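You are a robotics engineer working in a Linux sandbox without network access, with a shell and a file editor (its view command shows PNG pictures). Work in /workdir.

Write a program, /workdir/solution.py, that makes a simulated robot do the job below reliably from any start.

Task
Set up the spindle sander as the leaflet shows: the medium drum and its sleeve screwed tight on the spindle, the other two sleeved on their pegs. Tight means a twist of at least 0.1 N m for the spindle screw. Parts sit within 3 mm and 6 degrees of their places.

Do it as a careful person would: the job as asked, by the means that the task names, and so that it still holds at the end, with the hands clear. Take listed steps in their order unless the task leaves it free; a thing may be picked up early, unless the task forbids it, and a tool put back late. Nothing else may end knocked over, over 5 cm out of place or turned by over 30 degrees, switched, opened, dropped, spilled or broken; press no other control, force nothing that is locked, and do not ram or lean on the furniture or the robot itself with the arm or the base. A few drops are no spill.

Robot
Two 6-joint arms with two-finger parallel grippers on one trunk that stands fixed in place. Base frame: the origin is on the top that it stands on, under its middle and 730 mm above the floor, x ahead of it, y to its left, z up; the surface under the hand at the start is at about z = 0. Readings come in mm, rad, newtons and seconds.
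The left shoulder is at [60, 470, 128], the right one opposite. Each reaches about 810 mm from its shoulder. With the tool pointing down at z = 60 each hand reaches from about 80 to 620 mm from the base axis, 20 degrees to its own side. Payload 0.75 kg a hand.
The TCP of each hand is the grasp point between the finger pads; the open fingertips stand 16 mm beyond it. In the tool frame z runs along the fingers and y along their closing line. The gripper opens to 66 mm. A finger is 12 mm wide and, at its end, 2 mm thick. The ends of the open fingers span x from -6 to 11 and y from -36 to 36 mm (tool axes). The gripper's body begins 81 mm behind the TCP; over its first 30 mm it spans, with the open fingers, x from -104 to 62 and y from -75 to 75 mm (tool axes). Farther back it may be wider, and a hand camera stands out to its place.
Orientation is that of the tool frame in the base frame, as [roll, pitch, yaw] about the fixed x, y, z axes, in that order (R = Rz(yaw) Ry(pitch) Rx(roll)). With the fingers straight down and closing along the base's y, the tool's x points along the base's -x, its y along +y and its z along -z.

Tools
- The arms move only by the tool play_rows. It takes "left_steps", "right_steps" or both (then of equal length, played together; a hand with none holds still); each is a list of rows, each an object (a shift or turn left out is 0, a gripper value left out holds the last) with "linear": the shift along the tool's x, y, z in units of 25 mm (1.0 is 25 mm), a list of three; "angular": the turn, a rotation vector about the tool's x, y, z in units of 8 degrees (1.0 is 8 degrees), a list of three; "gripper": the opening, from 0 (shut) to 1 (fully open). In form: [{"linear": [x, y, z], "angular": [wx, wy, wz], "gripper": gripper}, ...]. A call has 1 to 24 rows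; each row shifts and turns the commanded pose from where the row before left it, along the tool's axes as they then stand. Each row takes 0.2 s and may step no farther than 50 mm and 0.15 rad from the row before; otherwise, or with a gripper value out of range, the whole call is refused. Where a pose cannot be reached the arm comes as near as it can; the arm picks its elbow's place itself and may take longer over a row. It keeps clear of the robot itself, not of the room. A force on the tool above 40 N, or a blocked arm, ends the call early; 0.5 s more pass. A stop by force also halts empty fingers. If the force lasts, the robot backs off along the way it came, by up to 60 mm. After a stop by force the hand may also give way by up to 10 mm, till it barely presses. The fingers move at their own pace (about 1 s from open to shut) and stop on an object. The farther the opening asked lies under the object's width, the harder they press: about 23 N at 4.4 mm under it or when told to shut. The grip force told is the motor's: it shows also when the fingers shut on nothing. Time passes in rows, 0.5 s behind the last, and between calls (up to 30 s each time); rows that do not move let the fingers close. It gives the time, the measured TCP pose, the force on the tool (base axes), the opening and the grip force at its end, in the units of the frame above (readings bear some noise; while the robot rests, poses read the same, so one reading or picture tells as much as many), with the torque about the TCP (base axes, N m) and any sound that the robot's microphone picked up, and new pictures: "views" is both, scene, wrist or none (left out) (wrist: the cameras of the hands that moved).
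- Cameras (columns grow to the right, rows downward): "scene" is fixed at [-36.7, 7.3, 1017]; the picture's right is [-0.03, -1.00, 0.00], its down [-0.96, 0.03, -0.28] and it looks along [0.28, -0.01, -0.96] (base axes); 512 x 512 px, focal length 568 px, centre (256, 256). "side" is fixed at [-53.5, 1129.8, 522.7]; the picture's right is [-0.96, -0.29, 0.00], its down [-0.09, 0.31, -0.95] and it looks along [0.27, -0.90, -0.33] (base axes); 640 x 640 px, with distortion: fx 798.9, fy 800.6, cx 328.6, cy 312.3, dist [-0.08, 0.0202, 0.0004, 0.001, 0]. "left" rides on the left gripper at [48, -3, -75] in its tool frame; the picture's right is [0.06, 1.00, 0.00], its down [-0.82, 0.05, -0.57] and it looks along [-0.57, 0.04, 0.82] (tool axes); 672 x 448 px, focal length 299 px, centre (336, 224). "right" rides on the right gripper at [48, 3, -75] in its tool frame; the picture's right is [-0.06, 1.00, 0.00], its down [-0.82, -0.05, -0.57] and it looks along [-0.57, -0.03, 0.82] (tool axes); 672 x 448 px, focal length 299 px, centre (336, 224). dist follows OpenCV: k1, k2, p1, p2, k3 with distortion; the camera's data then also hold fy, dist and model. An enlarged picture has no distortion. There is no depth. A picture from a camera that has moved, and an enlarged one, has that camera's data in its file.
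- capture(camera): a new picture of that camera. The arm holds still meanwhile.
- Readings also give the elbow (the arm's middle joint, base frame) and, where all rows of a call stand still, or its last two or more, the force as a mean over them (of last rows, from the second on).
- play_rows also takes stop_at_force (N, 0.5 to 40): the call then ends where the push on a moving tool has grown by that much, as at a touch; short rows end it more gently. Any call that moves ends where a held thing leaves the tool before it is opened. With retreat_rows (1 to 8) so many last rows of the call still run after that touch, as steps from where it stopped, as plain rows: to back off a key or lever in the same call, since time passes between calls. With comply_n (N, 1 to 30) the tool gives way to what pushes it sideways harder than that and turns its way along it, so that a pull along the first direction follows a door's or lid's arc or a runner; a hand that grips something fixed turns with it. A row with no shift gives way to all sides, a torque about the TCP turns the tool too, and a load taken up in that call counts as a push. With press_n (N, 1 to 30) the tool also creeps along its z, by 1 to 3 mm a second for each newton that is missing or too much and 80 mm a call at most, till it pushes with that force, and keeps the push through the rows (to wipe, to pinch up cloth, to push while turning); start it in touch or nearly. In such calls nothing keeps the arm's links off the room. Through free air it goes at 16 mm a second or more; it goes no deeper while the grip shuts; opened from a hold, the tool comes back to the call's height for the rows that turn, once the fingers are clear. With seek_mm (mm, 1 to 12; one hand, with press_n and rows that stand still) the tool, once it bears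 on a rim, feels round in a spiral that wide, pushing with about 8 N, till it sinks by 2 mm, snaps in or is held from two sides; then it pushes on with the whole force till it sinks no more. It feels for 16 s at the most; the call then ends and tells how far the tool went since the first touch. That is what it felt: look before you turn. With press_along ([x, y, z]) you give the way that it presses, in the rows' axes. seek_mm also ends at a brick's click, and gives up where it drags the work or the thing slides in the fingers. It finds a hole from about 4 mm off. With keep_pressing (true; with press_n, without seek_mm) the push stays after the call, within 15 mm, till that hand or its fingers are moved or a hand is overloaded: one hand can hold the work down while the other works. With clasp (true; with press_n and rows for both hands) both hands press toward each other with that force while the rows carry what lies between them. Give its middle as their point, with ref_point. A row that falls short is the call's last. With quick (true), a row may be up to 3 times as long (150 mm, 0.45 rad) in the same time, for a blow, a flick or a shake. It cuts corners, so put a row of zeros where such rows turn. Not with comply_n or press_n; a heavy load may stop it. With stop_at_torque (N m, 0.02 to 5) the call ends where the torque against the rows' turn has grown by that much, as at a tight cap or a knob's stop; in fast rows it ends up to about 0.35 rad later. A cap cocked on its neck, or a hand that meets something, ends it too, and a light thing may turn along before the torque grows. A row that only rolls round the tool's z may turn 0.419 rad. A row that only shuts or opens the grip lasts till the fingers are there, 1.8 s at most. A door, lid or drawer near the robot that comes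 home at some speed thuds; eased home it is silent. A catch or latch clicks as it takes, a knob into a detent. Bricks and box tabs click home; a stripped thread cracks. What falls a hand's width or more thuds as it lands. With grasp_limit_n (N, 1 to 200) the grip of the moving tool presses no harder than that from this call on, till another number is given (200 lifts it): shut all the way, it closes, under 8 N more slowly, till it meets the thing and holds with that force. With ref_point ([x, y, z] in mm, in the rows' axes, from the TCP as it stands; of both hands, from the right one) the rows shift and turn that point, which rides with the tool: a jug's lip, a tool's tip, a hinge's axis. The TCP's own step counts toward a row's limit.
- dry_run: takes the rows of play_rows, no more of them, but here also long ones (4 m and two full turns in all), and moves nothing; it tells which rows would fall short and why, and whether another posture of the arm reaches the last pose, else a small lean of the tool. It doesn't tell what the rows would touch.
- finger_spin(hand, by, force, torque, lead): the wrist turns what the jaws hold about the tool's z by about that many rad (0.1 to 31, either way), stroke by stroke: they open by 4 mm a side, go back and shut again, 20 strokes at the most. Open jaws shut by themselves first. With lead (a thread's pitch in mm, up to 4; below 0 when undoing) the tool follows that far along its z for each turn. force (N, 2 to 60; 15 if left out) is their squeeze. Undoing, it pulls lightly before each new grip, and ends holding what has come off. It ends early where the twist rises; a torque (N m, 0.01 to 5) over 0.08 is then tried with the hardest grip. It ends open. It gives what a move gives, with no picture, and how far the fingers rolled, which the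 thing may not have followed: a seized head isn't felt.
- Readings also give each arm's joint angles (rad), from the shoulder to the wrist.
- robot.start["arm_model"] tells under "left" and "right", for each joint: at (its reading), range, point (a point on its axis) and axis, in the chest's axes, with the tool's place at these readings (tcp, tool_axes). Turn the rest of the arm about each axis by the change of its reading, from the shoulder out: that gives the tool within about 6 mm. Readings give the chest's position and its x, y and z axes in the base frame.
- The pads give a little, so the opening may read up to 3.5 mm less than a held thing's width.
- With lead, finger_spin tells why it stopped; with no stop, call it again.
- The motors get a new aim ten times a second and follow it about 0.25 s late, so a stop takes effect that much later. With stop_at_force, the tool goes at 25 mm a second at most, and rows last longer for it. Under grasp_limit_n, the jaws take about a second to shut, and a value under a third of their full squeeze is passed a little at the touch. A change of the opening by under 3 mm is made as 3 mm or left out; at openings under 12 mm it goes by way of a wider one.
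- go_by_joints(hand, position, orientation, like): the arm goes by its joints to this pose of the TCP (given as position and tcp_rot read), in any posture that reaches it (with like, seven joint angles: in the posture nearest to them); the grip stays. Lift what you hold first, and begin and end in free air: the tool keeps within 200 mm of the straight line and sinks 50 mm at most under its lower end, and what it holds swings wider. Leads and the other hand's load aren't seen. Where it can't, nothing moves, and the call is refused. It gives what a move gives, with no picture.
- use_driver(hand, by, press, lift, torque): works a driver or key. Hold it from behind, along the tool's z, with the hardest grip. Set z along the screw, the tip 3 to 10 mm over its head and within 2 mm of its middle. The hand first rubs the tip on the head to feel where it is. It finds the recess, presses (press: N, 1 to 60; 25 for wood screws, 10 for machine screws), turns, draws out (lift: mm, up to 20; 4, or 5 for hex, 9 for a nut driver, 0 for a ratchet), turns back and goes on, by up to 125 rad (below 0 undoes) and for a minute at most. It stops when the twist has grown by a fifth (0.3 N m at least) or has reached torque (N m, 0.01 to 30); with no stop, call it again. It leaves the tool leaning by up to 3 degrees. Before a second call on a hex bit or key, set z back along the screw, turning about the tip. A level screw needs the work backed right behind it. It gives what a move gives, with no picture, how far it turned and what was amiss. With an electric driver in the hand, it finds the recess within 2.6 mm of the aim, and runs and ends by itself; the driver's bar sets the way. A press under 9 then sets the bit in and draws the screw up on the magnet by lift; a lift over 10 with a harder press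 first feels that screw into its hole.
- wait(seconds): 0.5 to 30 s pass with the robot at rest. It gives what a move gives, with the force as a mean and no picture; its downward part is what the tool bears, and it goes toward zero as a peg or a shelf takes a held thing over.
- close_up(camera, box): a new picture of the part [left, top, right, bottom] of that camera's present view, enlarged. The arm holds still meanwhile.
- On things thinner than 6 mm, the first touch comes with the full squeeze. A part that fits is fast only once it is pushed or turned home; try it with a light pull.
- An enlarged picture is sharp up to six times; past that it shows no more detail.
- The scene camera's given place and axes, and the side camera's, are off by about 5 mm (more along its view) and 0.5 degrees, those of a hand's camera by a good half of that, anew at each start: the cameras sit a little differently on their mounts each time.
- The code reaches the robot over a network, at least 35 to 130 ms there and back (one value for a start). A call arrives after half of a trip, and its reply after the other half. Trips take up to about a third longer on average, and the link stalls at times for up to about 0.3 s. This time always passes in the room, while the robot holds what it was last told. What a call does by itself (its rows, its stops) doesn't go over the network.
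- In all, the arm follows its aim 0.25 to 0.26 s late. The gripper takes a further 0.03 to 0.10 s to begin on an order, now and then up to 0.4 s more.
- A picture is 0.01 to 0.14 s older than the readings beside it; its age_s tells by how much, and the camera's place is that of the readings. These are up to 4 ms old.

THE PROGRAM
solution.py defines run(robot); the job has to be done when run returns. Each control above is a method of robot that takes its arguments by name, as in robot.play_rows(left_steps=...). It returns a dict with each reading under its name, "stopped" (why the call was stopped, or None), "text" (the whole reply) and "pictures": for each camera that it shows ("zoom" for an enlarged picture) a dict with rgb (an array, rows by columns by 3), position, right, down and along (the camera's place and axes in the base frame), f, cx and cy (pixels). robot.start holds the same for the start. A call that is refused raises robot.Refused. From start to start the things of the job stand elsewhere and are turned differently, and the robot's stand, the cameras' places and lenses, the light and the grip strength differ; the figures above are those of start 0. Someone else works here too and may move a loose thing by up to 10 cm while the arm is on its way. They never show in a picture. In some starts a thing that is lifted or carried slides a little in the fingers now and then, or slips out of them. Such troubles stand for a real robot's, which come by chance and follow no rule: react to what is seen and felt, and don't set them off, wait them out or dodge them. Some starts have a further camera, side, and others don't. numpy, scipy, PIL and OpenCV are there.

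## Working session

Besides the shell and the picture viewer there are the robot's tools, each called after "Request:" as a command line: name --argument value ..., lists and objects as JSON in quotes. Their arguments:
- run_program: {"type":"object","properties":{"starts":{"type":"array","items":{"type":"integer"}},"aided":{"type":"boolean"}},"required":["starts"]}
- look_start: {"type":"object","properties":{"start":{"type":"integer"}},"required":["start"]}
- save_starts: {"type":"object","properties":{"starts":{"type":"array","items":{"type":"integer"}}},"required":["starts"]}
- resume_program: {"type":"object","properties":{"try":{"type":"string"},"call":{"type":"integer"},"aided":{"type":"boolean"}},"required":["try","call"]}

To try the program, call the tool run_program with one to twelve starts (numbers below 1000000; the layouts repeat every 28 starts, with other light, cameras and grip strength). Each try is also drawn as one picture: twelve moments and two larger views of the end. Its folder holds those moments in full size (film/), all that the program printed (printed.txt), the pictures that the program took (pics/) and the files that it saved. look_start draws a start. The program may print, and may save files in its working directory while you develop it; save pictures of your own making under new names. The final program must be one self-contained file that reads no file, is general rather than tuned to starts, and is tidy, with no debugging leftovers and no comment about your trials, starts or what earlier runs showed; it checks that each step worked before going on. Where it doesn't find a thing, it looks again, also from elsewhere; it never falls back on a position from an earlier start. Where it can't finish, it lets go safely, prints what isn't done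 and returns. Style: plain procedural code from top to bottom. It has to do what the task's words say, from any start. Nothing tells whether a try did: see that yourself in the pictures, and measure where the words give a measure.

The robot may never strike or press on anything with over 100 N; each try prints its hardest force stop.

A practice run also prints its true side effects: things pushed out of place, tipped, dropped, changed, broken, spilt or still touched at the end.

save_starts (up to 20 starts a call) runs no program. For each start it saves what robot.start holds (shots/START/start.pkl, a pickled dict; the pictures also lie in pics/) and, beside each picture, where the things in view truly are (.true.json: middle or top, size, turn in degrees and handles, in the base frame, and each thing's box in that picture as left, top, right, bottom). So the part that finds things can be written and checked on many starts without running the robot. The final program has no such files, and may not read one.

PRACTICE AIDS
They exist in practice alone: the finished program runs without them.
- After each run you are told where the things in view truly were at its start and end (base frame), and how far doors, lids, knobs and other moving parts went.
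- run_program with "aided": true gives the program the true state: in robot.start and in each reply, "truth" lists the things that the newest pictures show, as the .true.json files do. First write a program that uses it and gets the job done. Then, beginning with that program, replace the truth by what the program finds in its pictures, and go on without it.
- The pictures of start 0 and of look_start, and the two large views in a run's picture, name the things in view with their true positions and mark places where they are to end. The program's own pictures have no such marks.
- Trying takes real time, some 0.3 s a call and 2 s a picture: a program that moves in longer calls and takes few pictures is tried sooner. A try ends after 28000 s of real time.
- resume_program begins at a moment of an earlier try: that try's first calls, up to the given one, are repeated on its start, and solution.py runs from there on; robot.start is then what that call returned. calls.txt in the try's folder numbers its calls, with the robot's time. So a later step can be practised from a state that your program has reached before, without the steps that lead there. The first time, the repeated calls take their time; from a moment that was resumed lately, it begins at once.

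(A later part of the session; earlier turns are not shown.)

View /workdir/v/m.png

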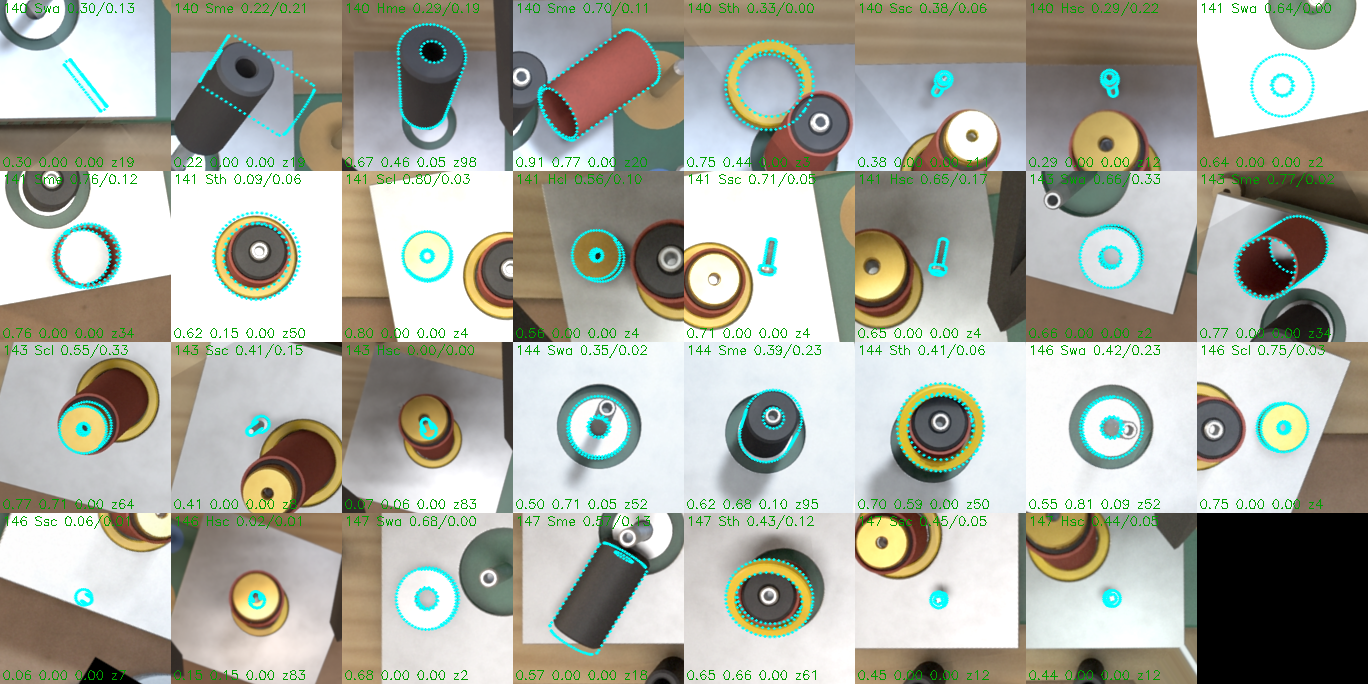

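```bash
cd /workdir && ls && wc -l src/*.py && cat dev/res_drop.py dev/xd.py dev/xh.py build.py
```

```text
build.py
chk.py
dev
insp.py
lg
lgq
lgs
m.py
mont.py
pics
runs
shots
solution.py
src
src_041
start0
tab.py
v
   116 src/a_const.py
   100 src/b_geom.py
   351 src/c_edges.py
   120 src/d_arm.py
   164 src/e_room.py
   248 src/f_look.py
   356 src/g_survey.py
   233 src/h_plan.py
   247 src/i_work.py
   232 src/j_driver.py
   114 src/k_job.py
  2281 total
RESUME=None
SEED=0; FAR=0.6
DROP={'washer':1,'medium drum':.3,'medium sleeve':.3,'throat ring':.6,'clamp disc':.6,'screw':1,'driver':0,'large drum':.3,'small drum':.3,'large sleeve':.3,'small sleeve':.3}
# practice harness: lets go of things at awkward places to exercise the recovery
_enter, _aim = enter, aim_driver
DBG.dropped = set()
def rng_for(cell, name):
    return np.random.default_rng(int(abs(cell.sander[0, 3]) * 10) + len(name) * 1000 + SEED)
def enter(cell, arm, name):
    rng = rng_for(cell, name)
    if name in DBG.dropped or name not in DROP or rng.random() > DROP[name]:
        return _enter(cell, arm, name)
    DBG.dropped.add(name); part = PARTS[name]; a = rng.random() * 2 * np.pi
    far = rng.random() < FAR; d = rng.uniform(52, 62) if far else rng.uniform(1.5, 5)
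    for h in (20, 9):
        come_down(arm, tool_for(arm, seat_pose(cell.sander, name, part.entry + h)), 1.0)
    s = sight(cell, arm, cell.sander, 24); s = cell.sander if s is None else s
    come_down(arm, tool_for(arm, shifted(seat_pose(s, name, part.entry + 4), d * np.array([np.cos(a), np.sin(a), 0]))), 0.8)
    log('DROP', name, round(d, 1), DBG.t); set_opening(arm, 66)
    return None
def aim_driver(cell, arm, find, target, leeway):
    rng = rng_for(cell, 'driver')
    if 'driver' in DBG.dropped or rng.random() > DROP.get('driver', 0):
        return _aim(cell, arm, find, target, leeway)
    DBG.dropped.add('driver'); f = rng.uniform(0.15, 1)
    tool = tool_aimed(arm); tip = (tool @ arm.grasp)[:3, 3]
    travel(cell, arm, shifted(tool, f * (target[:3, 3] + 30 * UP - tip)))
    log('DROP driver', round(f, 2), DBG.t); set_opening(arm, 66)
    return None
import pickle
class Counter:
    def __init__(s, r): s.r = r; s.n = 0; s.start = r.start; s.Refused = r.Refused
    def __getattr__(s, k):
        def f(**kw):
            s.n += 1; return getattr(s.r, k)(**kw)
        return f
def dump(cell, name):
    global new_arm
    pickle.dump((cell.robot.n, Record(**{**vars(cell), 'robot': None, 'arms': [Record(**{**vars(a), 'robot': None}) for a in cell.arms]})), open(name.replace(' ', '_') + '.pkl', 'wb'))
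    log('dump', name, 'call', cell.robot.n)
def load(robot, f):
    robot.n, cell = pickle.load(open(f, 'rb')); cell.robot = robot
    for a in cell.arms: a.robot = robot
    return cell
def dev_start(cell, steps):
    robot = Counter(cell.robot); DBG.t = robot.start['t']; DBG.reply = robot.start
    cell.robot = robot
    for a in cell.arms: a.robot = robot
    if RESUME:
        cell = load(robot, RESUME); last = RESUME.split('/')[-1][:-4].replace('_', ' ')
        steps = steps[steps.index(last) + 1:] if last in steps else steps
    return cell, steps
if RESUME:
    def new_cell(robot): return Record(robot=robot, arms=[])
# usage: build.py final | build.py [extra files]  -> solution.py
import sys,glob
src=''.join(open(f).read() for f in sorted(glob.glob('/workdir/src/*.py')))
if sys.argv[1:]==['final']:
    src=''.join(l for l in src.splitlines(True) if '#DBG' not in l)
else:
    src+=open('/workdir/dev/dbg.py').read()+''.join('\n\n'+open(f).read() for f in sys.argv[1:])
compile(src,'solution.py','exec')
open('/workdir/solution.py','w').write(src); print(len(src.splitlines()),'lines')
```

```bash
cd /workdir && cat src/a_const.py src/k_job.py
```

```text
"""Sets up the spindle sander as its leaflet shows.

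The scene camera maps the bench. Each arm is then calibrated against the sander, and every part is
picked and fitted by matching its known outline in the hand's camera. Lengths are in mm and angles in
rad. A pose is a 4 x 4 matrix in the base frame. A part's origin is the middle of its lower end, with z
along its axis. The sander's origin is where the spindle meets the table's top, with x toward the pegs.
"""
from itertools import product
from types import SimpleNamespace as Record

import cv2
import numpy as np
from scipy.optimize import least_squares
from scipy.spatial.transform import Rotation

UP = np.array([0.0, 0.0, 1.0])
DEG = np.pi / 180
UPRIGHT = np.cos(2.5 * DEG)

# The arms.
HANDS = ('left', 'right')
SIDE = {'left': 1, 'right': -1}
SHOULDER = {'left': np.array([60.0, 470.0, 128.0]), 'right': np.array([60.0, -470.0, 128.0])}
UPPER_ARM, FOREARM, HAND_LENGTH, ELBOW_BEND = 305.94, 300.0, 199.7, 0.1974
JOINT_LOW = np.array([-1.6, -1.2, 0.42, -2.6, 0.3, -2.95])
JOINT_HIGH = np.array([2.2, 1.15, 2.8, 2.6, 2.12, 2.95])
JOINT_SWEEP = np.array([500, 500, 400, 250, 250, 250])
RUN_UP = np.array([0.017, -0.03, -0.03, -0.024, 0.02, 0.02])
FULL_OPENING, PAD_GIVE = 66.0, 0.4
FINGER_TIP = np.array([3.0, 0.0, 16.2])
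PARKED = np.array([170.0, 0.0, 200.0])
OFFSET_DOUBT = np.array([0.015, 0.02, 0.03, 0.04, 0.04, 0.04])
MOUNT_DOUBT = np.array([0.004, 0.006, 0.004])
SANDER_DOUBT = np.array([10, 10, 10, 0.04, 0.04, 0.03])

# The hand's shape. A finger's sections: way back from its end, its span in x and its faces beyond the opening.
FINGER_SECTIONS = ((0, -2, 8, 0, 2), (12, -6, 10, 1, 8), (25, -11, 13, 2, 14), (40, -16, 16, 4, 21),
                   (58, -20, 20, 4, 29), (78, -24, 24, 4, 36))
HAND_BLOCKS = (((-24, -75, -111), (24, 75, -81), (3, 7, 2)), ((32, -20, -100), (66, 20, -66), (3, 3, 2)),
               ((-110, -25, -135), (-45, 25, -96), (4, 3, 2)), ((-40, -40, -175), (40, 40, -125), (3, 3, 2)))
LINK_RADIUS, POLE_RADIUS, POLE_TOP, FOOT_RADIUS, FOOT_TOP = 50.0, 45.0, 900.0, 110.0, 40.0
TURRET_RADIUS, TURRET_TOP = 80.0, 300.0
FINGER_END_POINTS, SURFACES = 16, 4
AWKWARD, REST_NEAR = 9.0, np.array([280.0, 0.0, 0.0])
HEADINGS = np.arange(0, 360, 15) * DEG
ROUGH_LEANS = np.array([-30, -20, -12, -6, 0, 6, 12, 20, 30, 45]) * DEG

# The sander.
TABLE_HALF, TABLE_UNDER = (85.0, 80.0), -7.2
HOLE_RADIUS, HOLE_FLOOR = 31.0, -8.0
SPINDLE_RADIUS, SPINDLE_TOP, DRUM_TOP = 6.35, 70.5, 67.0
PLATE_TOP, PLATE_END, PLATE_HALF, PAD_TOP, SANDER_FOOT = -55.0, 180.5, 70.0, -53.8, -69.5
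LARGE_PEG, SMALL_PEG, PEG_TOP = (137.6, 32.05), (137.6, -45.3), -5.0
LARGE_PAD, SMALL_PAD, SANDER_WEIGHT = 30.2, 17.15, (20.0, 0.0, -50.0)

# The bench and the board that the things stand on.
BENCH_MIDDLE, BENCH_HALF, WORK_HALF, TILE = np.array([350.0, 0.0, 0.0]), (375, 600), (310, 540), 300
BOARD_HALF, BOARD_TOP, SANDER_LEVEL = (160.0, 400.0), 12.0, 82.0
STANDS, STAND_RADIUS = {'washer': (35, 190, 8), 'throat ring': (29, 275, 10), 'screw': (-35, 185, 14)}, 12
TOOL_BLOCK, BLOCK_HALF, BLOCK_TOP, DRIVER_HALF = (100, -340, 0), (35, 52.5), 70, (25, 27)
RIGHT_WALL, BACK_WALL = -612, 380
LEAFLET_FOOT, LEAFLET_LEAN, LEAFLET_HALF, LEAFLET_HEIGHT = 202, 27 * DEG, 210, 297

# Where the hands look for a lost part, in the sander's frame and in the board's.
BESIDE_SANDER = ((0, 125), (0, -125), (-130, 0), (150, 0))
ROUND_BOARD = ((130, 330), (-120, 460), (-230, 220), (150, 0), (-230, -220), (-120, -460), (170, -330))

# Brightness, redness and yellowness of each material against the bench: the usual values and their spread.
TINT = np.float32([[1 / 3, 1, 0], [1 / 3, -1, 1], [1 / 3, 0, -1]])
COLOURS = {'black': ((-1.0, -0.19, -0.3), (0.6, 0.1, 0.12)), 'steel': ((0.1, -0.17, -0.27), (0.8, 0.09, 0.1)),
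           'red': ((-0.9, 0.68, -0.05), (1.0, 0.2, 0.2)), 'yellow': ((0.0, 0.03, 1.1), (0.7, 0.15, 0.35)),
           'brass': ((0.1, 0.0, 0.52), (0.8, 0.16, 0.2)), 'brown': ((-0.7, 0.13, 0.28), (0.7, 0.09, 0.11)),
           'blue': ((-0.8, -0.55, -0.8), (1.0, 0.18, 0.25))}
COLOUR_NOISE = 0.02

# The leeway that a part's pose has while it is matched to a picture, by how it rests.
UPRIGHT_DOUBT = [5, 5, 1, 0.002, 0.002, 0.002]
LYING_DOUBT = [1, 5, 5, 0.1, 0.02, 0.002]
LEANING_DOUBT = [3, 3, 3, 0.15, 0.15, 0.002]

# The parts, in the leaflet's order. r, bore and h: radii and height. rim and mouth: their chamfers. The tool's
# point pad grips the axis at the height grip. On the sander a part enters at the level entry and rests at
# seat, while the fingers stay above the level stop.
TALL = dict(pad=(3, 0, 8), grip=57.5, stop=PAD_TOP)
DRUM = dict(TALL, bore=6.9, h=70.0, rim=2.0, mouth=1.0, colour='black', squeeze=14)
SLEEVE = dict(TALL, h=69.0, rim=0.3, mouth=0.4, squeeze=8)
FLAT = dict(pad=FINGER_TIP, rim=0.85, mouth=0.95, squeeze=200)
PARTS = {
    'washer': Record(**FLAT, r=21.5, bore=6.85, h=5.0, colour='steel', grip=-0.5,
                     seat=(0, 0, HOLE_FLOOR), entry=SPINDLE_TOP, stop=-5.0),
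    'medium drum': Record(**DRUM, r=19.05, seat=(0, 0, HOLE_FLOOR + 5), entry=SPINDLE_TOP),
    'medium sleeve': Record(**SLEEVE, r=21.5, bore=19.6, colour='red', seat=(0, 0, HOLE_FLOOR + 5), entry=DRUM_TOP),
    'throat ring': Record(**FLAT, r=30.0, bore=23.0, h=8.0, colour='yellow', grip=2.5,
                          seat=(0, 0, HOLE_FLOOR), entry=DRUM_TOP, stop=0.0),
    'clamp disc': Record(**FLAT, r=17.0, bore=3.45, h=9.0, colour='brass', grip=2.5,
                         seat=(0, 0, DRUM_TOP), entry=SPINDLE_TOP, stop=DRUM_TOP),
    'screw': Record(pad=(4, 0, 13), r=5.5, bore=0.0, h=24.0, rim=0.7, mouth=0.0, colour='steel', grip=21.4, squeeze=200,
                    seat=(0, 0, DRUM_TOP + 9 - 20), entry=DRUM_TOP + 9, stop=DRUM_TOP + 15),
    'large drum': Record(**DRUM, r=25.4, seat=(*LARGE_PEG, PAD_TOP), entry=PEG_TOP),
    'small drum': Record(**DRUM, r=12.7, seat=(*SMALL_PEG, PAD_TOP), entry=PEG_TOP),
    'large sleeve': Record(**SLEEVE, r=27.85, bore=25.95, colour='brown', seat=(*LARGE_PEG, PAD_TOP),
                           entry=PAD_TOP + 70),
    'small sleeve': Record(**SLEEVE, r=15.15, bore=13.25, colour='blue', seat=(*SMALL_PEG, PAD_TOP),
                           entry=PAD_TOP + 70),
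}

# The electric screwdriver. Its origin is the bit's tip, and its black patches face along x. It runs when pressed.
DRIVER = Record(pad=(3, 0, 3), grip=178.0, r=21.0, h=220.0, squeeze=200)
THINGS = {**PARTS, 'driver': DRIVER}
HANDLE_LOW, HANDLE_ROUND, PATCH_HALF, PATCH_LOW, PATCH_TOP = 113.3, 6.3, 13.0, 127.7, 192.3
NOSE_RADIUS, NOSE_LOW, SHAFT_RADIUS, BIT_RADIUS, BIT_TOP, POINT_TOP = 14.0, 94.7, 3.3, 3.0, 24.0, 5.0
SOCKET_RADIUS, SOCKET_DEPTH = 4.9, 64.0
DRIVER_LEAN, DRIVER_OPENING, DRIVER_PRESS = -76 * DEG, 54, 10
METALS = ('steel', 'brass')
SHANK_RADIUS, SHANK_LENGTH, HEAD_FACE, HEAD_RECESS, DISC_RECESS = 2.9, 20.0, 4.42, 2.88, 4.25
SCREW_TILT, SCREW_LOOSE, SEATED = 81.5 * DEG, 6.0, 3.0


# ---------------------------------------------------------------- the job

def new_cell(robot):
    """What is known of the bench. Till it is mapped, things are taken to stand in its middle."""
    board = frame(origin=BENCH_MIDDLE + BOARD_TOP * UP)
    return Record(robot=robot, arms=[new_arm(robot, hand) for hand in HANDS], mapped=False,
                  camera=as_picture(robot.start['pictures']['scene']), scene_shift=np.zeros(3),
                  board=board, stand=stand_on(board), driver=None, leaflet=None, sander=shifted(board, -SANDER_FOOT * UP),
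                  parts={}, fitted=[], shunned=[], misses={name: [] for name in PARTS})


def check_seat(cell, arm, name):
    """Looks whether a part rests on its seat and notes where it is. Returns whether it does."""
    pose, height = find_on_post(cell, arm, name)
    if -SEATED < height < SEATED + (SCREW_LOOSE if name == 'screw' else 2 * (PARTS[name].h > 30)):
        cell.fitted.append(name)
        cell.parts.pop(name, None)
    elif pose is not None:
        cell.parts.setdefault(name, pose)
    return name in cell.fitted


def search(cell, name):
    """Looks for a part with the scene camera, then with the hands' cameras. Returns whether it was found."""
    survey(cell, name)
    if name in cell.parts:
        offset = middle_of(name, invert(seat_pose(cell.sander, name)) @ cell.parts[name])
        if np.hypot(*offset[:2]) > 25:
            return True
    seat = carry(cell.sander, [*PARTS[name].seat[:2], 0])
    beside = sorted(carry(cell.sander, [(x, y, SANDER_FOOT) for x, y in BESIDE_SANDER]), key=lambda place: -place[0])
    for place in [seat, *beside, *carry(cell.board, [(x, y, 0) for x, y in ROUND_BOARD])]:
        arm, view = viewpoint(cell, place)
        if view is not None and bring_hand(cell, arm, view):
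            if place is seat and check_seat(cell, arm, name):
                return True
            if name not in cell.parts:
                pic = snap(arm, place, 120 if place is seat else 0)
                cell.parts.update(spot_parts(cell, pic, [name], 0.22, name))
                best = max(DBG.choices, key=lambda c: c[0], default=(0, 0, np.eye(4)))  #DBG
                log('  search', show('search', pic, [(invert(pic.view) @ best[2], lambda e: part_edges(name, e), True)]), place.round(), np.sort([c[0] for c in DBG.choices])[::-1][:3])  #DBG
        if name in cell.parts:
            return True
    return False


def move(cell, name, away_from=None):
    """Takes a part one move on: to its seat or to a better place. Returns False if there is no way to take it."""
    plan = approach(cell, name, away_from)
    if plan is None:
        cell.misses[name].append(middle_of(name, cell.parts.pop(name)))
        return True
    if plan.cost == np.inf:
        return False
    arm = plan.arm
    if not pick(cell, arm, name, plan.pose, plan.tool):
        return True
    for attempt in range(3 if plan.rest is None else 0):
        measure_grasp(arm)
        lean = np.arctan2(-arm.grasp[0, 2], -arm.grasp[2, 2])
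        cost, seat = best_seat(cell, solids_of(cell), arm, name, arm.grasp)
        if cost == np.inf or all(abs(lean - usual) > 6 * DEG for usual, _ in fitting_leans(name)):
            break
        if fit_on(cell, arm, name, seat):
            check_seat(cell, arm, name)
            return True
        if not holding(arm, name):
            break
        shun(cell, arm, seat @ invert(arm.grasp))
        rise(arm, max(PARTS[name].entry + 35 - held_on(arm, cell.sander, name)[2, 3], 20), cell.sander[:3, 2])
        if attempt == 1:
            survey(cell)
    put_down(cell, arm, plan.rest)
    return True


def clear_round(cell, place, but=None):
    """Moves away one of the parts that stand close to a place. Returns False if none can be."""
    gaps = {name: np.linalg.norm(middle_of(name, pose) - place) for name, pose in cell.parts.items() if name != but}
    return any(move(cell, name, place) for name in sorted(gaps, key=gaps.get)[:2] if gaps[name] < 130)


def install(cell, name):
    """Gets a part from wherever it is onto its seat. Returns whether it rests there."""
    for attempt in range(16):
        log('=====', name, attempt, DBG.t)  #DBG
        if name not in cell.parts and not (search(cell, name) or search(cell, name)):
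            return False
        if not (name in cell.fitted or move(cell, name) or clear_round(cell, middle_of(name, cell.parts[name]), name)):
            return False
        if name in cell.fitted:
            return True
    return False


def run(robot):
    cell = new_cell(robot)
    steps = [*list(PARTS)[:6], 'tighten', *list(PARTS)[6:]]
    cell, steps = dev_start(cell, steps)  #DBG
    try:
        ready = cell.mapped or any(survey(cell) and calibrate(cell) for attempt in range(3))
        dump(cell, 'ready')  #DBG
        while ready and steps and (tighten(cell) if steps[0] == 'tighten' else install(cell, steps[0])):
            dump(cell, steps[0])  #DBG
            steps.pop(0)
    except robot.Refused as refusal:
        print('A move was refused:', refusal)
    for arm in cell.arms:
        if arm.held:
            put_down(cell, arm)
        park(cell, arm)
    print('Not done: ' + ', '.join(steps) if steps else 'The sander is set up.')
```

```bash
cd /workdir && cat > dev/res_drop.py <<'E'
RESUME=None
SEED=0; FAR=0.6
DROP={'washer':.6,'medium drum':.25,'medium sleeve':.25,'throat ring':.5,'clamp disc':.5,'screw':.7,'driver':0.0,'large drum':.2,'small drum':.2,'large sleeve':.2,'small sleeve':.2}
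E
python3 build.py dev/res_drop.py dev/xh.py dev/xd.py; cp -r src src_046; cat src/b_geom.py src/d_arm.py src/e_room.py
```

```text
2374 lines


# ---------------------------------------------------------------- poses and kinematics

def turn(vector):
    return cv2.Rodrigues(np.asarray(vector, float))[0]


def turn_vector(matrix):
    return Rotation.from_matrix(matrix).as_rotvec()


def frame(axes=np.eye(3), origin=(0, 0, 0)):
    pose = np.eye(4)
    pose[:3, :3], pose[:3, 3] = axes, origin
    return pose


def invert(pose):
    return frame(pose[:3, :3].T, -pose[:3, :3].T @ pose[:3, 3])


def nudge(step):
    """The pose of a small shift and turn, given as six numbers."""
    return frame(turn(step[3:6]), step[:3])


def shifted(pose, shift):
    return frame(pose[:3, :3], pose[:3, 3] + shift)


def carry(pose, points):
    return np.asarray(points, float) @ pose[:3, :3].T + pose[:3, 3]


def unit(vector):
    return vector / (np.linalg.norm(vector, axis=-1, keepdims=True) + 1e-12)


def angle_between(a, b):
    return np.arccos(np.clip(unit(a) @ unit(b), -1, 1))


def swing(a, b):
    """The shortest turn that takes direction a to direction b."""
    return turn(unit(np.cross(a, b) + [1e-9, 0, 0]) * angle_between(a, b))


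def about_z(angle):
    c, s = np.cos(angle), np.sin(angle)
    return np.array([[c, -s, 0], [s, c, 0], [0, 0, 1]])


def about_y(angle):
    c, s = np.cos(angle), np.sin(angle)
    return np.array([[c, 0, s], [0, 1, 0], [-s, 0, c]])


def pointing_down(heading, lean=0.0):
    """Tool axes with the camera looking toward the heading and the fingers leaning the same way."""
    return about_z(heading) @ about_y(np.pi - lean)


def elbow_of(hand, q):
    return SHOULDER[hand] + about_z(-SIDE[hand] * q[0]) @ about_y(q[1] + ELBOW_BEND) @ (UPPER_ARM * UP)


def tool_of(hand, q):
    s = -SIDE[hand]
    forearm = about_z(s * q[0]) @ about_y(q[1] + q[2])
    axes = forearm @ about_z(s * q[3]) @ about_y(q[4]) @ about_z(s * q[5])
    return frame(axes, elbow_of(hand, q) + FOREARM * forearm[:, 2] + HAND_LENGTH * axes[:, 2])


def joints_of(hand, tool):
    """Joint angles for a tool pose, elbow up; the arm is stretched toward a pose that is too far."""
    s = -SIDE[hand]
    wrist = tool[:3, 3] - HAND_LENGTH * tool[:3, 2] - SHOULDER[hand]
    span = np.clip(np.linalg.norm(wrist), 50, UPPER_ARM + FOREARM - 1e-6)
    heading = np.arctan2(wrist[1], wrist[0])
    upper = np.arctan2(np.hypot(wrist[0], wrist[1]), wrist[2]) - np.arccos(
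        (UPPER_ARM ** 2 + span ** 2 - FOREARM ** 2) / (2 * UPPER_ARM * span))
    bend = np.arccos((span ** 2 - UPPER_ARM ** 2 - FOREARM ** 2) / (2 * UPPER_ARM * FOREARM))
    m = (about_z(heading) @ about_y(upper + bend)).T @ tool[:3, :3]
    return np.array([s * heading, upper - ELBOW_BEND, bend + ELBOW_BEND, s * np.arctan2(m[1, 2], m[0, 2]),
                     np.arccos(np.clip(m[2, 2], -1, 1)), s * np.arctan2(m[2, 1], -m[2, 0])])


def wrist_reach(q):
    """How far the wrist is from the shoulder's upright axis, near which the arm cannot follow a straight way."""
    return UPPER_ARM * np.sin(q[1] + ELBOW_BEND) + FOREARM * np.sin(q[1] + q[2])


def joint_room(q):
    """How far the joint nearest to its limit is from it."""
    return min((q - JOINT_LOW).min(), (JOINT_HIGH - q).min())


def heading_from(hand, point):
    return np.arctan2(point[1] - SHOULDER[hand][1], point[0] - SHOULDER[hand][0])


# ---------------------------------------------------------------- moving an arm

def new_arm(robot, hand):
    """An arm's state. q and aim are joint angles as read and as commanded; offsets make q the true ones."""
    arm = Record(robot=robot, hand=hand, camera=as_picture(robot.start['pictures'][hand]), mount=nominal_mount(hand),
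                 offsets=np.zeros(6), trim=np.zeros(6), held=None, grasp=None, adrift=False)
    take_readings(arm, robot.start)
    arm.aim = arm.q.copy()
    return arm


def take_readings(arm, reply):
    DBG.t, DBG.reply = reply['t'], reply  #DBG
    arm.q = np.delete(reply[arm.hand + '_joint angles'], 2)
    arm.width = reply[arm.hand + '_grip_width']
    arm.force = np.array(reply[arm.hand + '_wrist_force'])
    arm.torque = np.array(reply[arm.hand + '_torque'])
    arm.stopped = reply.get('stopped')
    arm.heard = reply.get('text', '').partition('heard:')[2]


def tool_now(arm):
    return tool_of(arm.hand, arm.q + arm.offsets)


def tool_aimed(arm):
    """Where the tool would be if it had followed its last order."""
    return tool_of(arm.hand, arm.aim - arm.trim + arm.offsets)


def rows_between(a, b):
    """Rows that take the commanded pose from a to b within the limits of a row."""
    step = invert(a) @ b
    spin = turn_vector(step[:3, :3])
    count = int(max(np.linalg.norm(step[:3, 3]) / 49, np.linalg.norm(spin) / 0.148)) + 1
    return [{'linear': (turn(spin * i / count).T @ step[:3, 3] / count / 25).tolist(),
             'angular': (spin / count / DEG / 8).tolist()} for i in range(count)]


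def follow(arm, path, opening=None, **options):
    """Moves through a list of true joint vectors. Returns whether the move ran to its end."""
    rows = []
    for q in path:
        aim = q - arm.offsets + arm.trim
        rows += rows_between(tool_of(arm.hand, arm.aim), tool_of(arm.hand, aim))
        arm.aim = aim
    if opening is not None:
        rows[0]['gripper'] = float(np.clip(opening / FULL_OPENING, 0, 1))
    for first in range(0, len(rows), 24):
        take_readings(arm, arm.robot.play_rows(**{arm.hand + '_steps': rows[first:first + 24]}, **options))
        if arm.stopped:
            log('STOP', DBG.t, arm.hand, arm.stopped)  #DBG
            arm.aim, arm.adrift = arm.q.copy(), True
            return False
    return True


def eased(length, step):
    """Fractions of a way in steps of at most the given size, slower at both ends."""
    ramp = np.linspace(0, 1, int(1.35 * length / step) + 2)[1:]
    return ramp - 0.35 * np.sin(2 * np.pi * ramp) / (2 * np.pi)


def straight_path(hand, start, goal, step):
    spin, shift = turn_vector(start[:3, :3].T @ goal[:3, :3]), goal[:3, 3] - start[:3, 3]
    return [joints_of(hand, frame(start[:3, :3] @ turn(f * spin), start[:3, 3] + f * shift))
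            for f in eased(max(np.linalg.norm(shift), 200 * np.linalg.norm(spin)), step)]


def joint_path(corners, step):
    """Eased steps through the corners of a way in joint space."""
    corners = np.array(corners)
    marks = np.r_[0, np.cumsum(np.linalg.norm(np.diff(corners, axis=0) * JOINT_SWEEP, axis=1) + 1e-6)]
    return np.transpose([np.interp(eased(marks[-1], step) * marks[-1], marks, joint) for joint in corners.T])


def go_straight(arm, goal, step=20, **options):
    return follow(arm, straight_path(arm.hand, tool_aimed(arm), goal, step), **options)


def come_down(arm, goal, gain=0.7):
    """Reaches a pose in free air and learns how far the joints lag there. Returns whether it got there.

    Each joint arrives from beyond the play of its friction, and in the direction that it needs to go on
    downward. That makes the lag repeatable.
    """
    q, above = joints_of(arm.hand, goal), shifted(goal, 20 * UP)
    back = joints_of(arm.hand, above) - q
    back = np.where(np.abs(back) > 0.008, np.sign(back), np.sign(RUN_UP)) * np.clip(np.abs(back), np.abs(RUN_UP), 0.12)
    start = tool_aimed(arm)
    if np.linalg.norm(start[:3, 3] - goal[:3, 3]) > 36:
        path = straight_path(arm.hand, start, above, 18)
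    else:
        path = [(arm.aim - arm.trim + arm.offsets + q + back) / 2]
    path += [q + share * back for share in (1, 1, 0.85, 0.55, 0.25, 0.07, 0)]
    if joint_room(q) < -0.06 or not follow(arm, path):
        log('REFUSE', joint_room(q))  #DBG
        return False
    if np.abs(arm.aim - arm.q).max() > 0.12:
        log('ADRIFT down', (arm.aim - arm.q) / DEG)  #DBG
        arm.aim, arm.adrift = arm.q.copy(), True
        return False
    arm.trim = np.clip(arm.trim + gain * (arm.aim - arm.trim - arm.q), -0.06, 0.06)
    return True


def set_opening(arm, opening, **options):
    rows = [{'gripper': float(np.clip(opening / FULL_OPENING, 0, 1))}, {}]
    take_readings(arm, arm.robot.play_rows(**{arm.hand + '_steps': rows}, **options))


def settle(arm, aim):
    """Orders the arm by its joints to a pose close by in free air, so that its commanded pose is known again."""
    tool = tool_of(arm.hand, aim)
    angles = Rotation.from_matrix(tool[:3, :3]).as_euler('xyz')
    take_readings(arm, arm.robot.go_by_joints(hand=arm.hand, position=tool[:3, 3].tolist(),
                                              orientation=angles.tolist(), like=np.insert(aim, 2, 0).tolist()))
    arm.aim, arm.adrift = aim.copy(), False


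# ---------------------------------------------------------------- keeping clear

def box(pose, low, high):
    low, high = np.array(low, float), np.array(high, float)
    return pose @ frame(origin=(low + high) / 2), (high - low) / 2, False


def slab(pose, half, low, high):
    return box(pose, (*np.negative(half), low), (*half, high))


def cylinder(pose, radius, low, high):
    return pose @ frame(origin=(0, 0, (low + high) / 2)), np.array([radius, radius, (high - low) / 2]), True


def seat_pose(sander, name, level=None):
    x, y, z = PARTS[name].seat
    return sander @ frame(origin=(x, y, z if level is None else level))


def sander_gap(board, sander):
    """How far the sander's foot is above the board where that bears it. It may hang tilted over the edge."""
    x, y, _ = carry(invert(board) @ sander, SANDER_WEIGHT)
    support = carry(board, [*np.clip([x, y], np.negative(BOARD_HALF), BOARD_HALF), 0])
    return SANDER_FOOT - carry(invert(sander), support)[2]


def stand_on(board):
    """The driver's pose in its block, with a patch facing the board's right end."""
    return board @ frame(about_z(-90 * DEG), np.add(TOOL_BLOCK, (BLOCK_TOP - SOCKET_DEPTH) * UP))


def middle_of(name, pose):
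    return carry(pose, THINGS[name].h / 2 * UP)


def sander_solids(cell, foot=SANDER_FOOT):
    """The sander from the level foot upward, with the parts that are on it."""
    sander = cell.sander
    return [slab(sander, TABLE_HALF, foot, 0), box(sander, (0, -PLATE_HALF, foot), (PLATE_END, PLATE_HALF, PLATE_TOP)),
            cylinder(sander, SPINDLE_RADIUS, 0, SPINDLE_TOP),
            *(cylinder(sander @ frame(origin=(*peg, 0)), SPINDLE_RADIUS, PLATE_TOP, PEG_TOP)
              for peg in (LARGE_PEG, SMALL_PEG)),
            *(cylinder(seat_pose(sander, name), PARTS[name].r, 0, PARTS[name].h) for name in cell.fitted)]


def fixed_solids(cell):
    """What else stands on the bench. A leaflet that was not seen is taken to stand all along the board."""
    leaflet, half = cell.leaflet, LEAFLET_HALF
    if leaflet is None:
        leaflet, half = cell.board @ frame(origin=(LEAFLET_FOOT, 0, -BOARD_TOP)), BOARD_HALF[1]
    driver = [] if cell.driver is None else [slab(cell.driver, DRIVER_HALF, NOSE_LOW, DRIVER.h + 2),
                                             cylinder(cell.driver, 2 * SHAFT_RADIUS, 0, NOSE_LOW)]
    return [slab(cell.stand, BLOCK_HALF[::-1], SOCKET_DEPTH - BLOCK_TOP, SOCKET_DEPTH), *driver,
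            box(leaflet @ frame(about_y(LEAFLET_LEAN)), (0, -half, 0), (60, half, LEAFLET_HEIGHT)),
            cylinder(np.eye(4), POLE_RADIUS, 0, POLE_TOP), cylinder(np.eye(4), POLE_RADIUS + 20, 0, FOOT_TOP),
            *(cylinder(frame(origin=SHOULDER[hand] * [1, 1, 0]), radius, 0, top) for hand in HANDS
              for radius, top in ((FOOT_RADIUS, FOOT_TOP), (TURRET_RADIUS, TURRET_TOP)))]


def solids_of(cell, arm=None, but=None):
    """Everything that an arm has to keep clear of, as boxes and cylinders, apart from the named part."""
    middle = frame(origin=cell.board[:3, 3])
    found = [slab(np.eye(4), (1500, 1500), -50, 0), slab(cell.board, BOARD_HALF, -50, 0),
             *sander_solids(cell, SANDER_FOOT - 50), *fixed_solids(cell),
             box(middle, (-900, -1500, -50), (900, RIGHT_WALL, 1500)), box(middle, (BACK_WALL, -900, -50), (900, 900, 1500))]
    found += [cylinder(cell.board @ frame(origin=(x, y, 0)), STAND_RADIUS, 0, top) for x, y, top in STANDS.values()]
    found += [cylinder(pose, PARTS[name].r + 3, 0, PARTS[name].h) for name, pose in cell.parts.items() if name != but]
    found += [cylinder(tool_now(other), 120, -350, 20) for other in cell.arms if arm and other is not arm]
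    return Record(back=np.array([invert(pose) for pose, _, _ in found]), half=np.array([s[1] for s in found]),
                  round=np.array([s[2] for s in found]), shunned=cell.shunned)


def distances(solids, points):
    """The distance of each point from each solid, below zero inside it."""
    local = np.abs(np.asarray(points) @ solids.back[:, :3, :3].transpose(0, 2, 1) + solids.back[:, None, :3, 3])
    local[solids.round, :, 0] = np.linalg.norm(local[solids.round, :, :2], axis=2)
    local[solids.round, :, 1] = 0
    beyond = local - solids.half[:, None]
    return np.linalg.norm(np.maximum(beyond, 0), axis=2) + np.minimum(beyond.max(2), 0)


def hand_shape(opening, held=None, grasp=None):
    """Points of the hand and of what it holds, in tool axes, each with the room that it needs."""
    points = [(x, side * (opening / 2 + y), FINGER_TIP[2] - back, min(back / 6, 6))
              for back, low, high, inner, outer in FINGER_SECTIONS
              for side in (-1, 1) for x in (low, high) for y in (inner, outer)]
    for low, high, counts in HAND_BLOCKS:
        grid = np.meshgrid(*[np.linspace(*span) for span in zip(low, high, counts)], [8])
        points += list(np.stack(grid, -1).reshape(-1, 4))
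    if held:
        part = THINGS[held]
        rims = np.vstack([circle_edges([0, 0, z], part.r, 10)[:, :3] for z in (0, part.h / 2, part.h)])
        points += list(np.c_[carry(grasp, rims), np.zeros(len(rims))])
    return np.array(points)


def room_to(solids, hand, q, shape):
    """The room left between each solid and each point of an arm that stands at these true joint angles."""
    tool = tool_of(hand, q)
    links = np.linspace(carry(tool, [0, 0, -HAND_LENGTH]), elbow_of(hand, q), 6)
    return distances(solids, np.vstack([carry(tool, shape[:, :3]), links])) - np.r_[shape[:, 3], [LINK_RADIUS] * 6]


def clearance(solids, hand, q, shape):
    return room_to(solids, hand, q, shape).min()


def detours(hand, q):
    """Joint angles above a pose: its own, with the tool lifted, and with the arm swung up about its shoulder."""
    lifted = [joints_of(hand, shifted(tool_of(hand, q), height * UP)) for height in (50, 110, 180)]
    swung = [q + [0, -angle, 0, 0, angle * np.cos(q[3]), 0] for angle in (0.11, 0.22, 0.33, 0.44)]
    others = np.clip(lifted + swung, np.minimum(q, JOINT_LOW), np.maximum(q, JOINT_HIGH))
    return [q] + [p for p in others if np.abs(p - q).max() < 1 and wrist_reach(p) > 110]


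def least_spare(solids, hand, path, shape, ends, limit):
    """By how much a path keeps clear beyond what its ends allow. The count stops once it is under the limit."""
    least = np.inf
    for q in path:
        needed = min(25, *(room - 2 + 0.1 * np.linalg.norm((q - end) * JOINT_SWEEP) for end, room in ends))
        least = min(least, clearance(solids, hand, q, shape) - needed)
        if least < limit:
            break
    return least


def free_way(solids, hand, first, last, shape):
    """The corners of the shortest way between two joint poses that keeps well clear, or else of the clearest."""
    ends = [(q, clearance(solids, hand, q, shape)) for q in (first, last)]
    ways = [np.array([first, a, (a + b) / 2 + [aside, 0, 0, 0, 0, 0], b, last])
            for a in detours(hand, first) for b in detours(hand, last) for aside in (0, -0.3, 0.3)]
    best, chosen = -np.inf, None
    for way in sorted(ways, key=lambda way: np.linalg.norm(np.diff(way, axis=0) * JOINT_SWEEP, axis=1).sum()):
        spare = least_spare(solids, hand, joint_path(way, 25), shape, ends, best)
        if spare > best:
            best, chosen = spare, way
        if spare >= 0:
            break
    log('travel', hand, round(np.abs(chosen[1] - first).max(), 2), round(np.abs(chosen[3] - last).max(), 2), round(best, 1), np.round([e[1] for e in ends]), np.round(chosen[2] - (chosen[1] + chosen[3]) / 2, 1)[0])  #DBG
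    return chosen


def travel(cell, arm, goal, opening=None):
    """Takes the tool through free air to a pose. Returns whether it got there."""
    if arm.adrift:
        settle(arm, arm.q)
    shape = hand_shape(max(arm.width, opening or 0), arm.held, arm.grasp)
    way = free_way(solids_of(cell, arm, arm.held), arm.hand, arm.aim - arm.trim + arm.offsets,
                   joints_of(arm.hand, goal), shape)
    if not follow(arm, joint_path(way, 25 if arm.held else 38), opening):
        return False
    if np.abs(arm.aim - arm.q).max() > 0.09:
        log('ADRIFT', (arm.aim - arm.q) / DEG)  #DBG
        settle(arm, arm.aim)
    return True


def park(cell, arm):
    goal = frame(pointing_down(0), SHOULDER[arm.hand] + PARKED)
    if np.linalg.norm(tool_now(arm)[:3, 3] - goal[:3, 3]) > 30:
        travel(cell, arm, goal, None if arm.held else FULL_OPENING)
```

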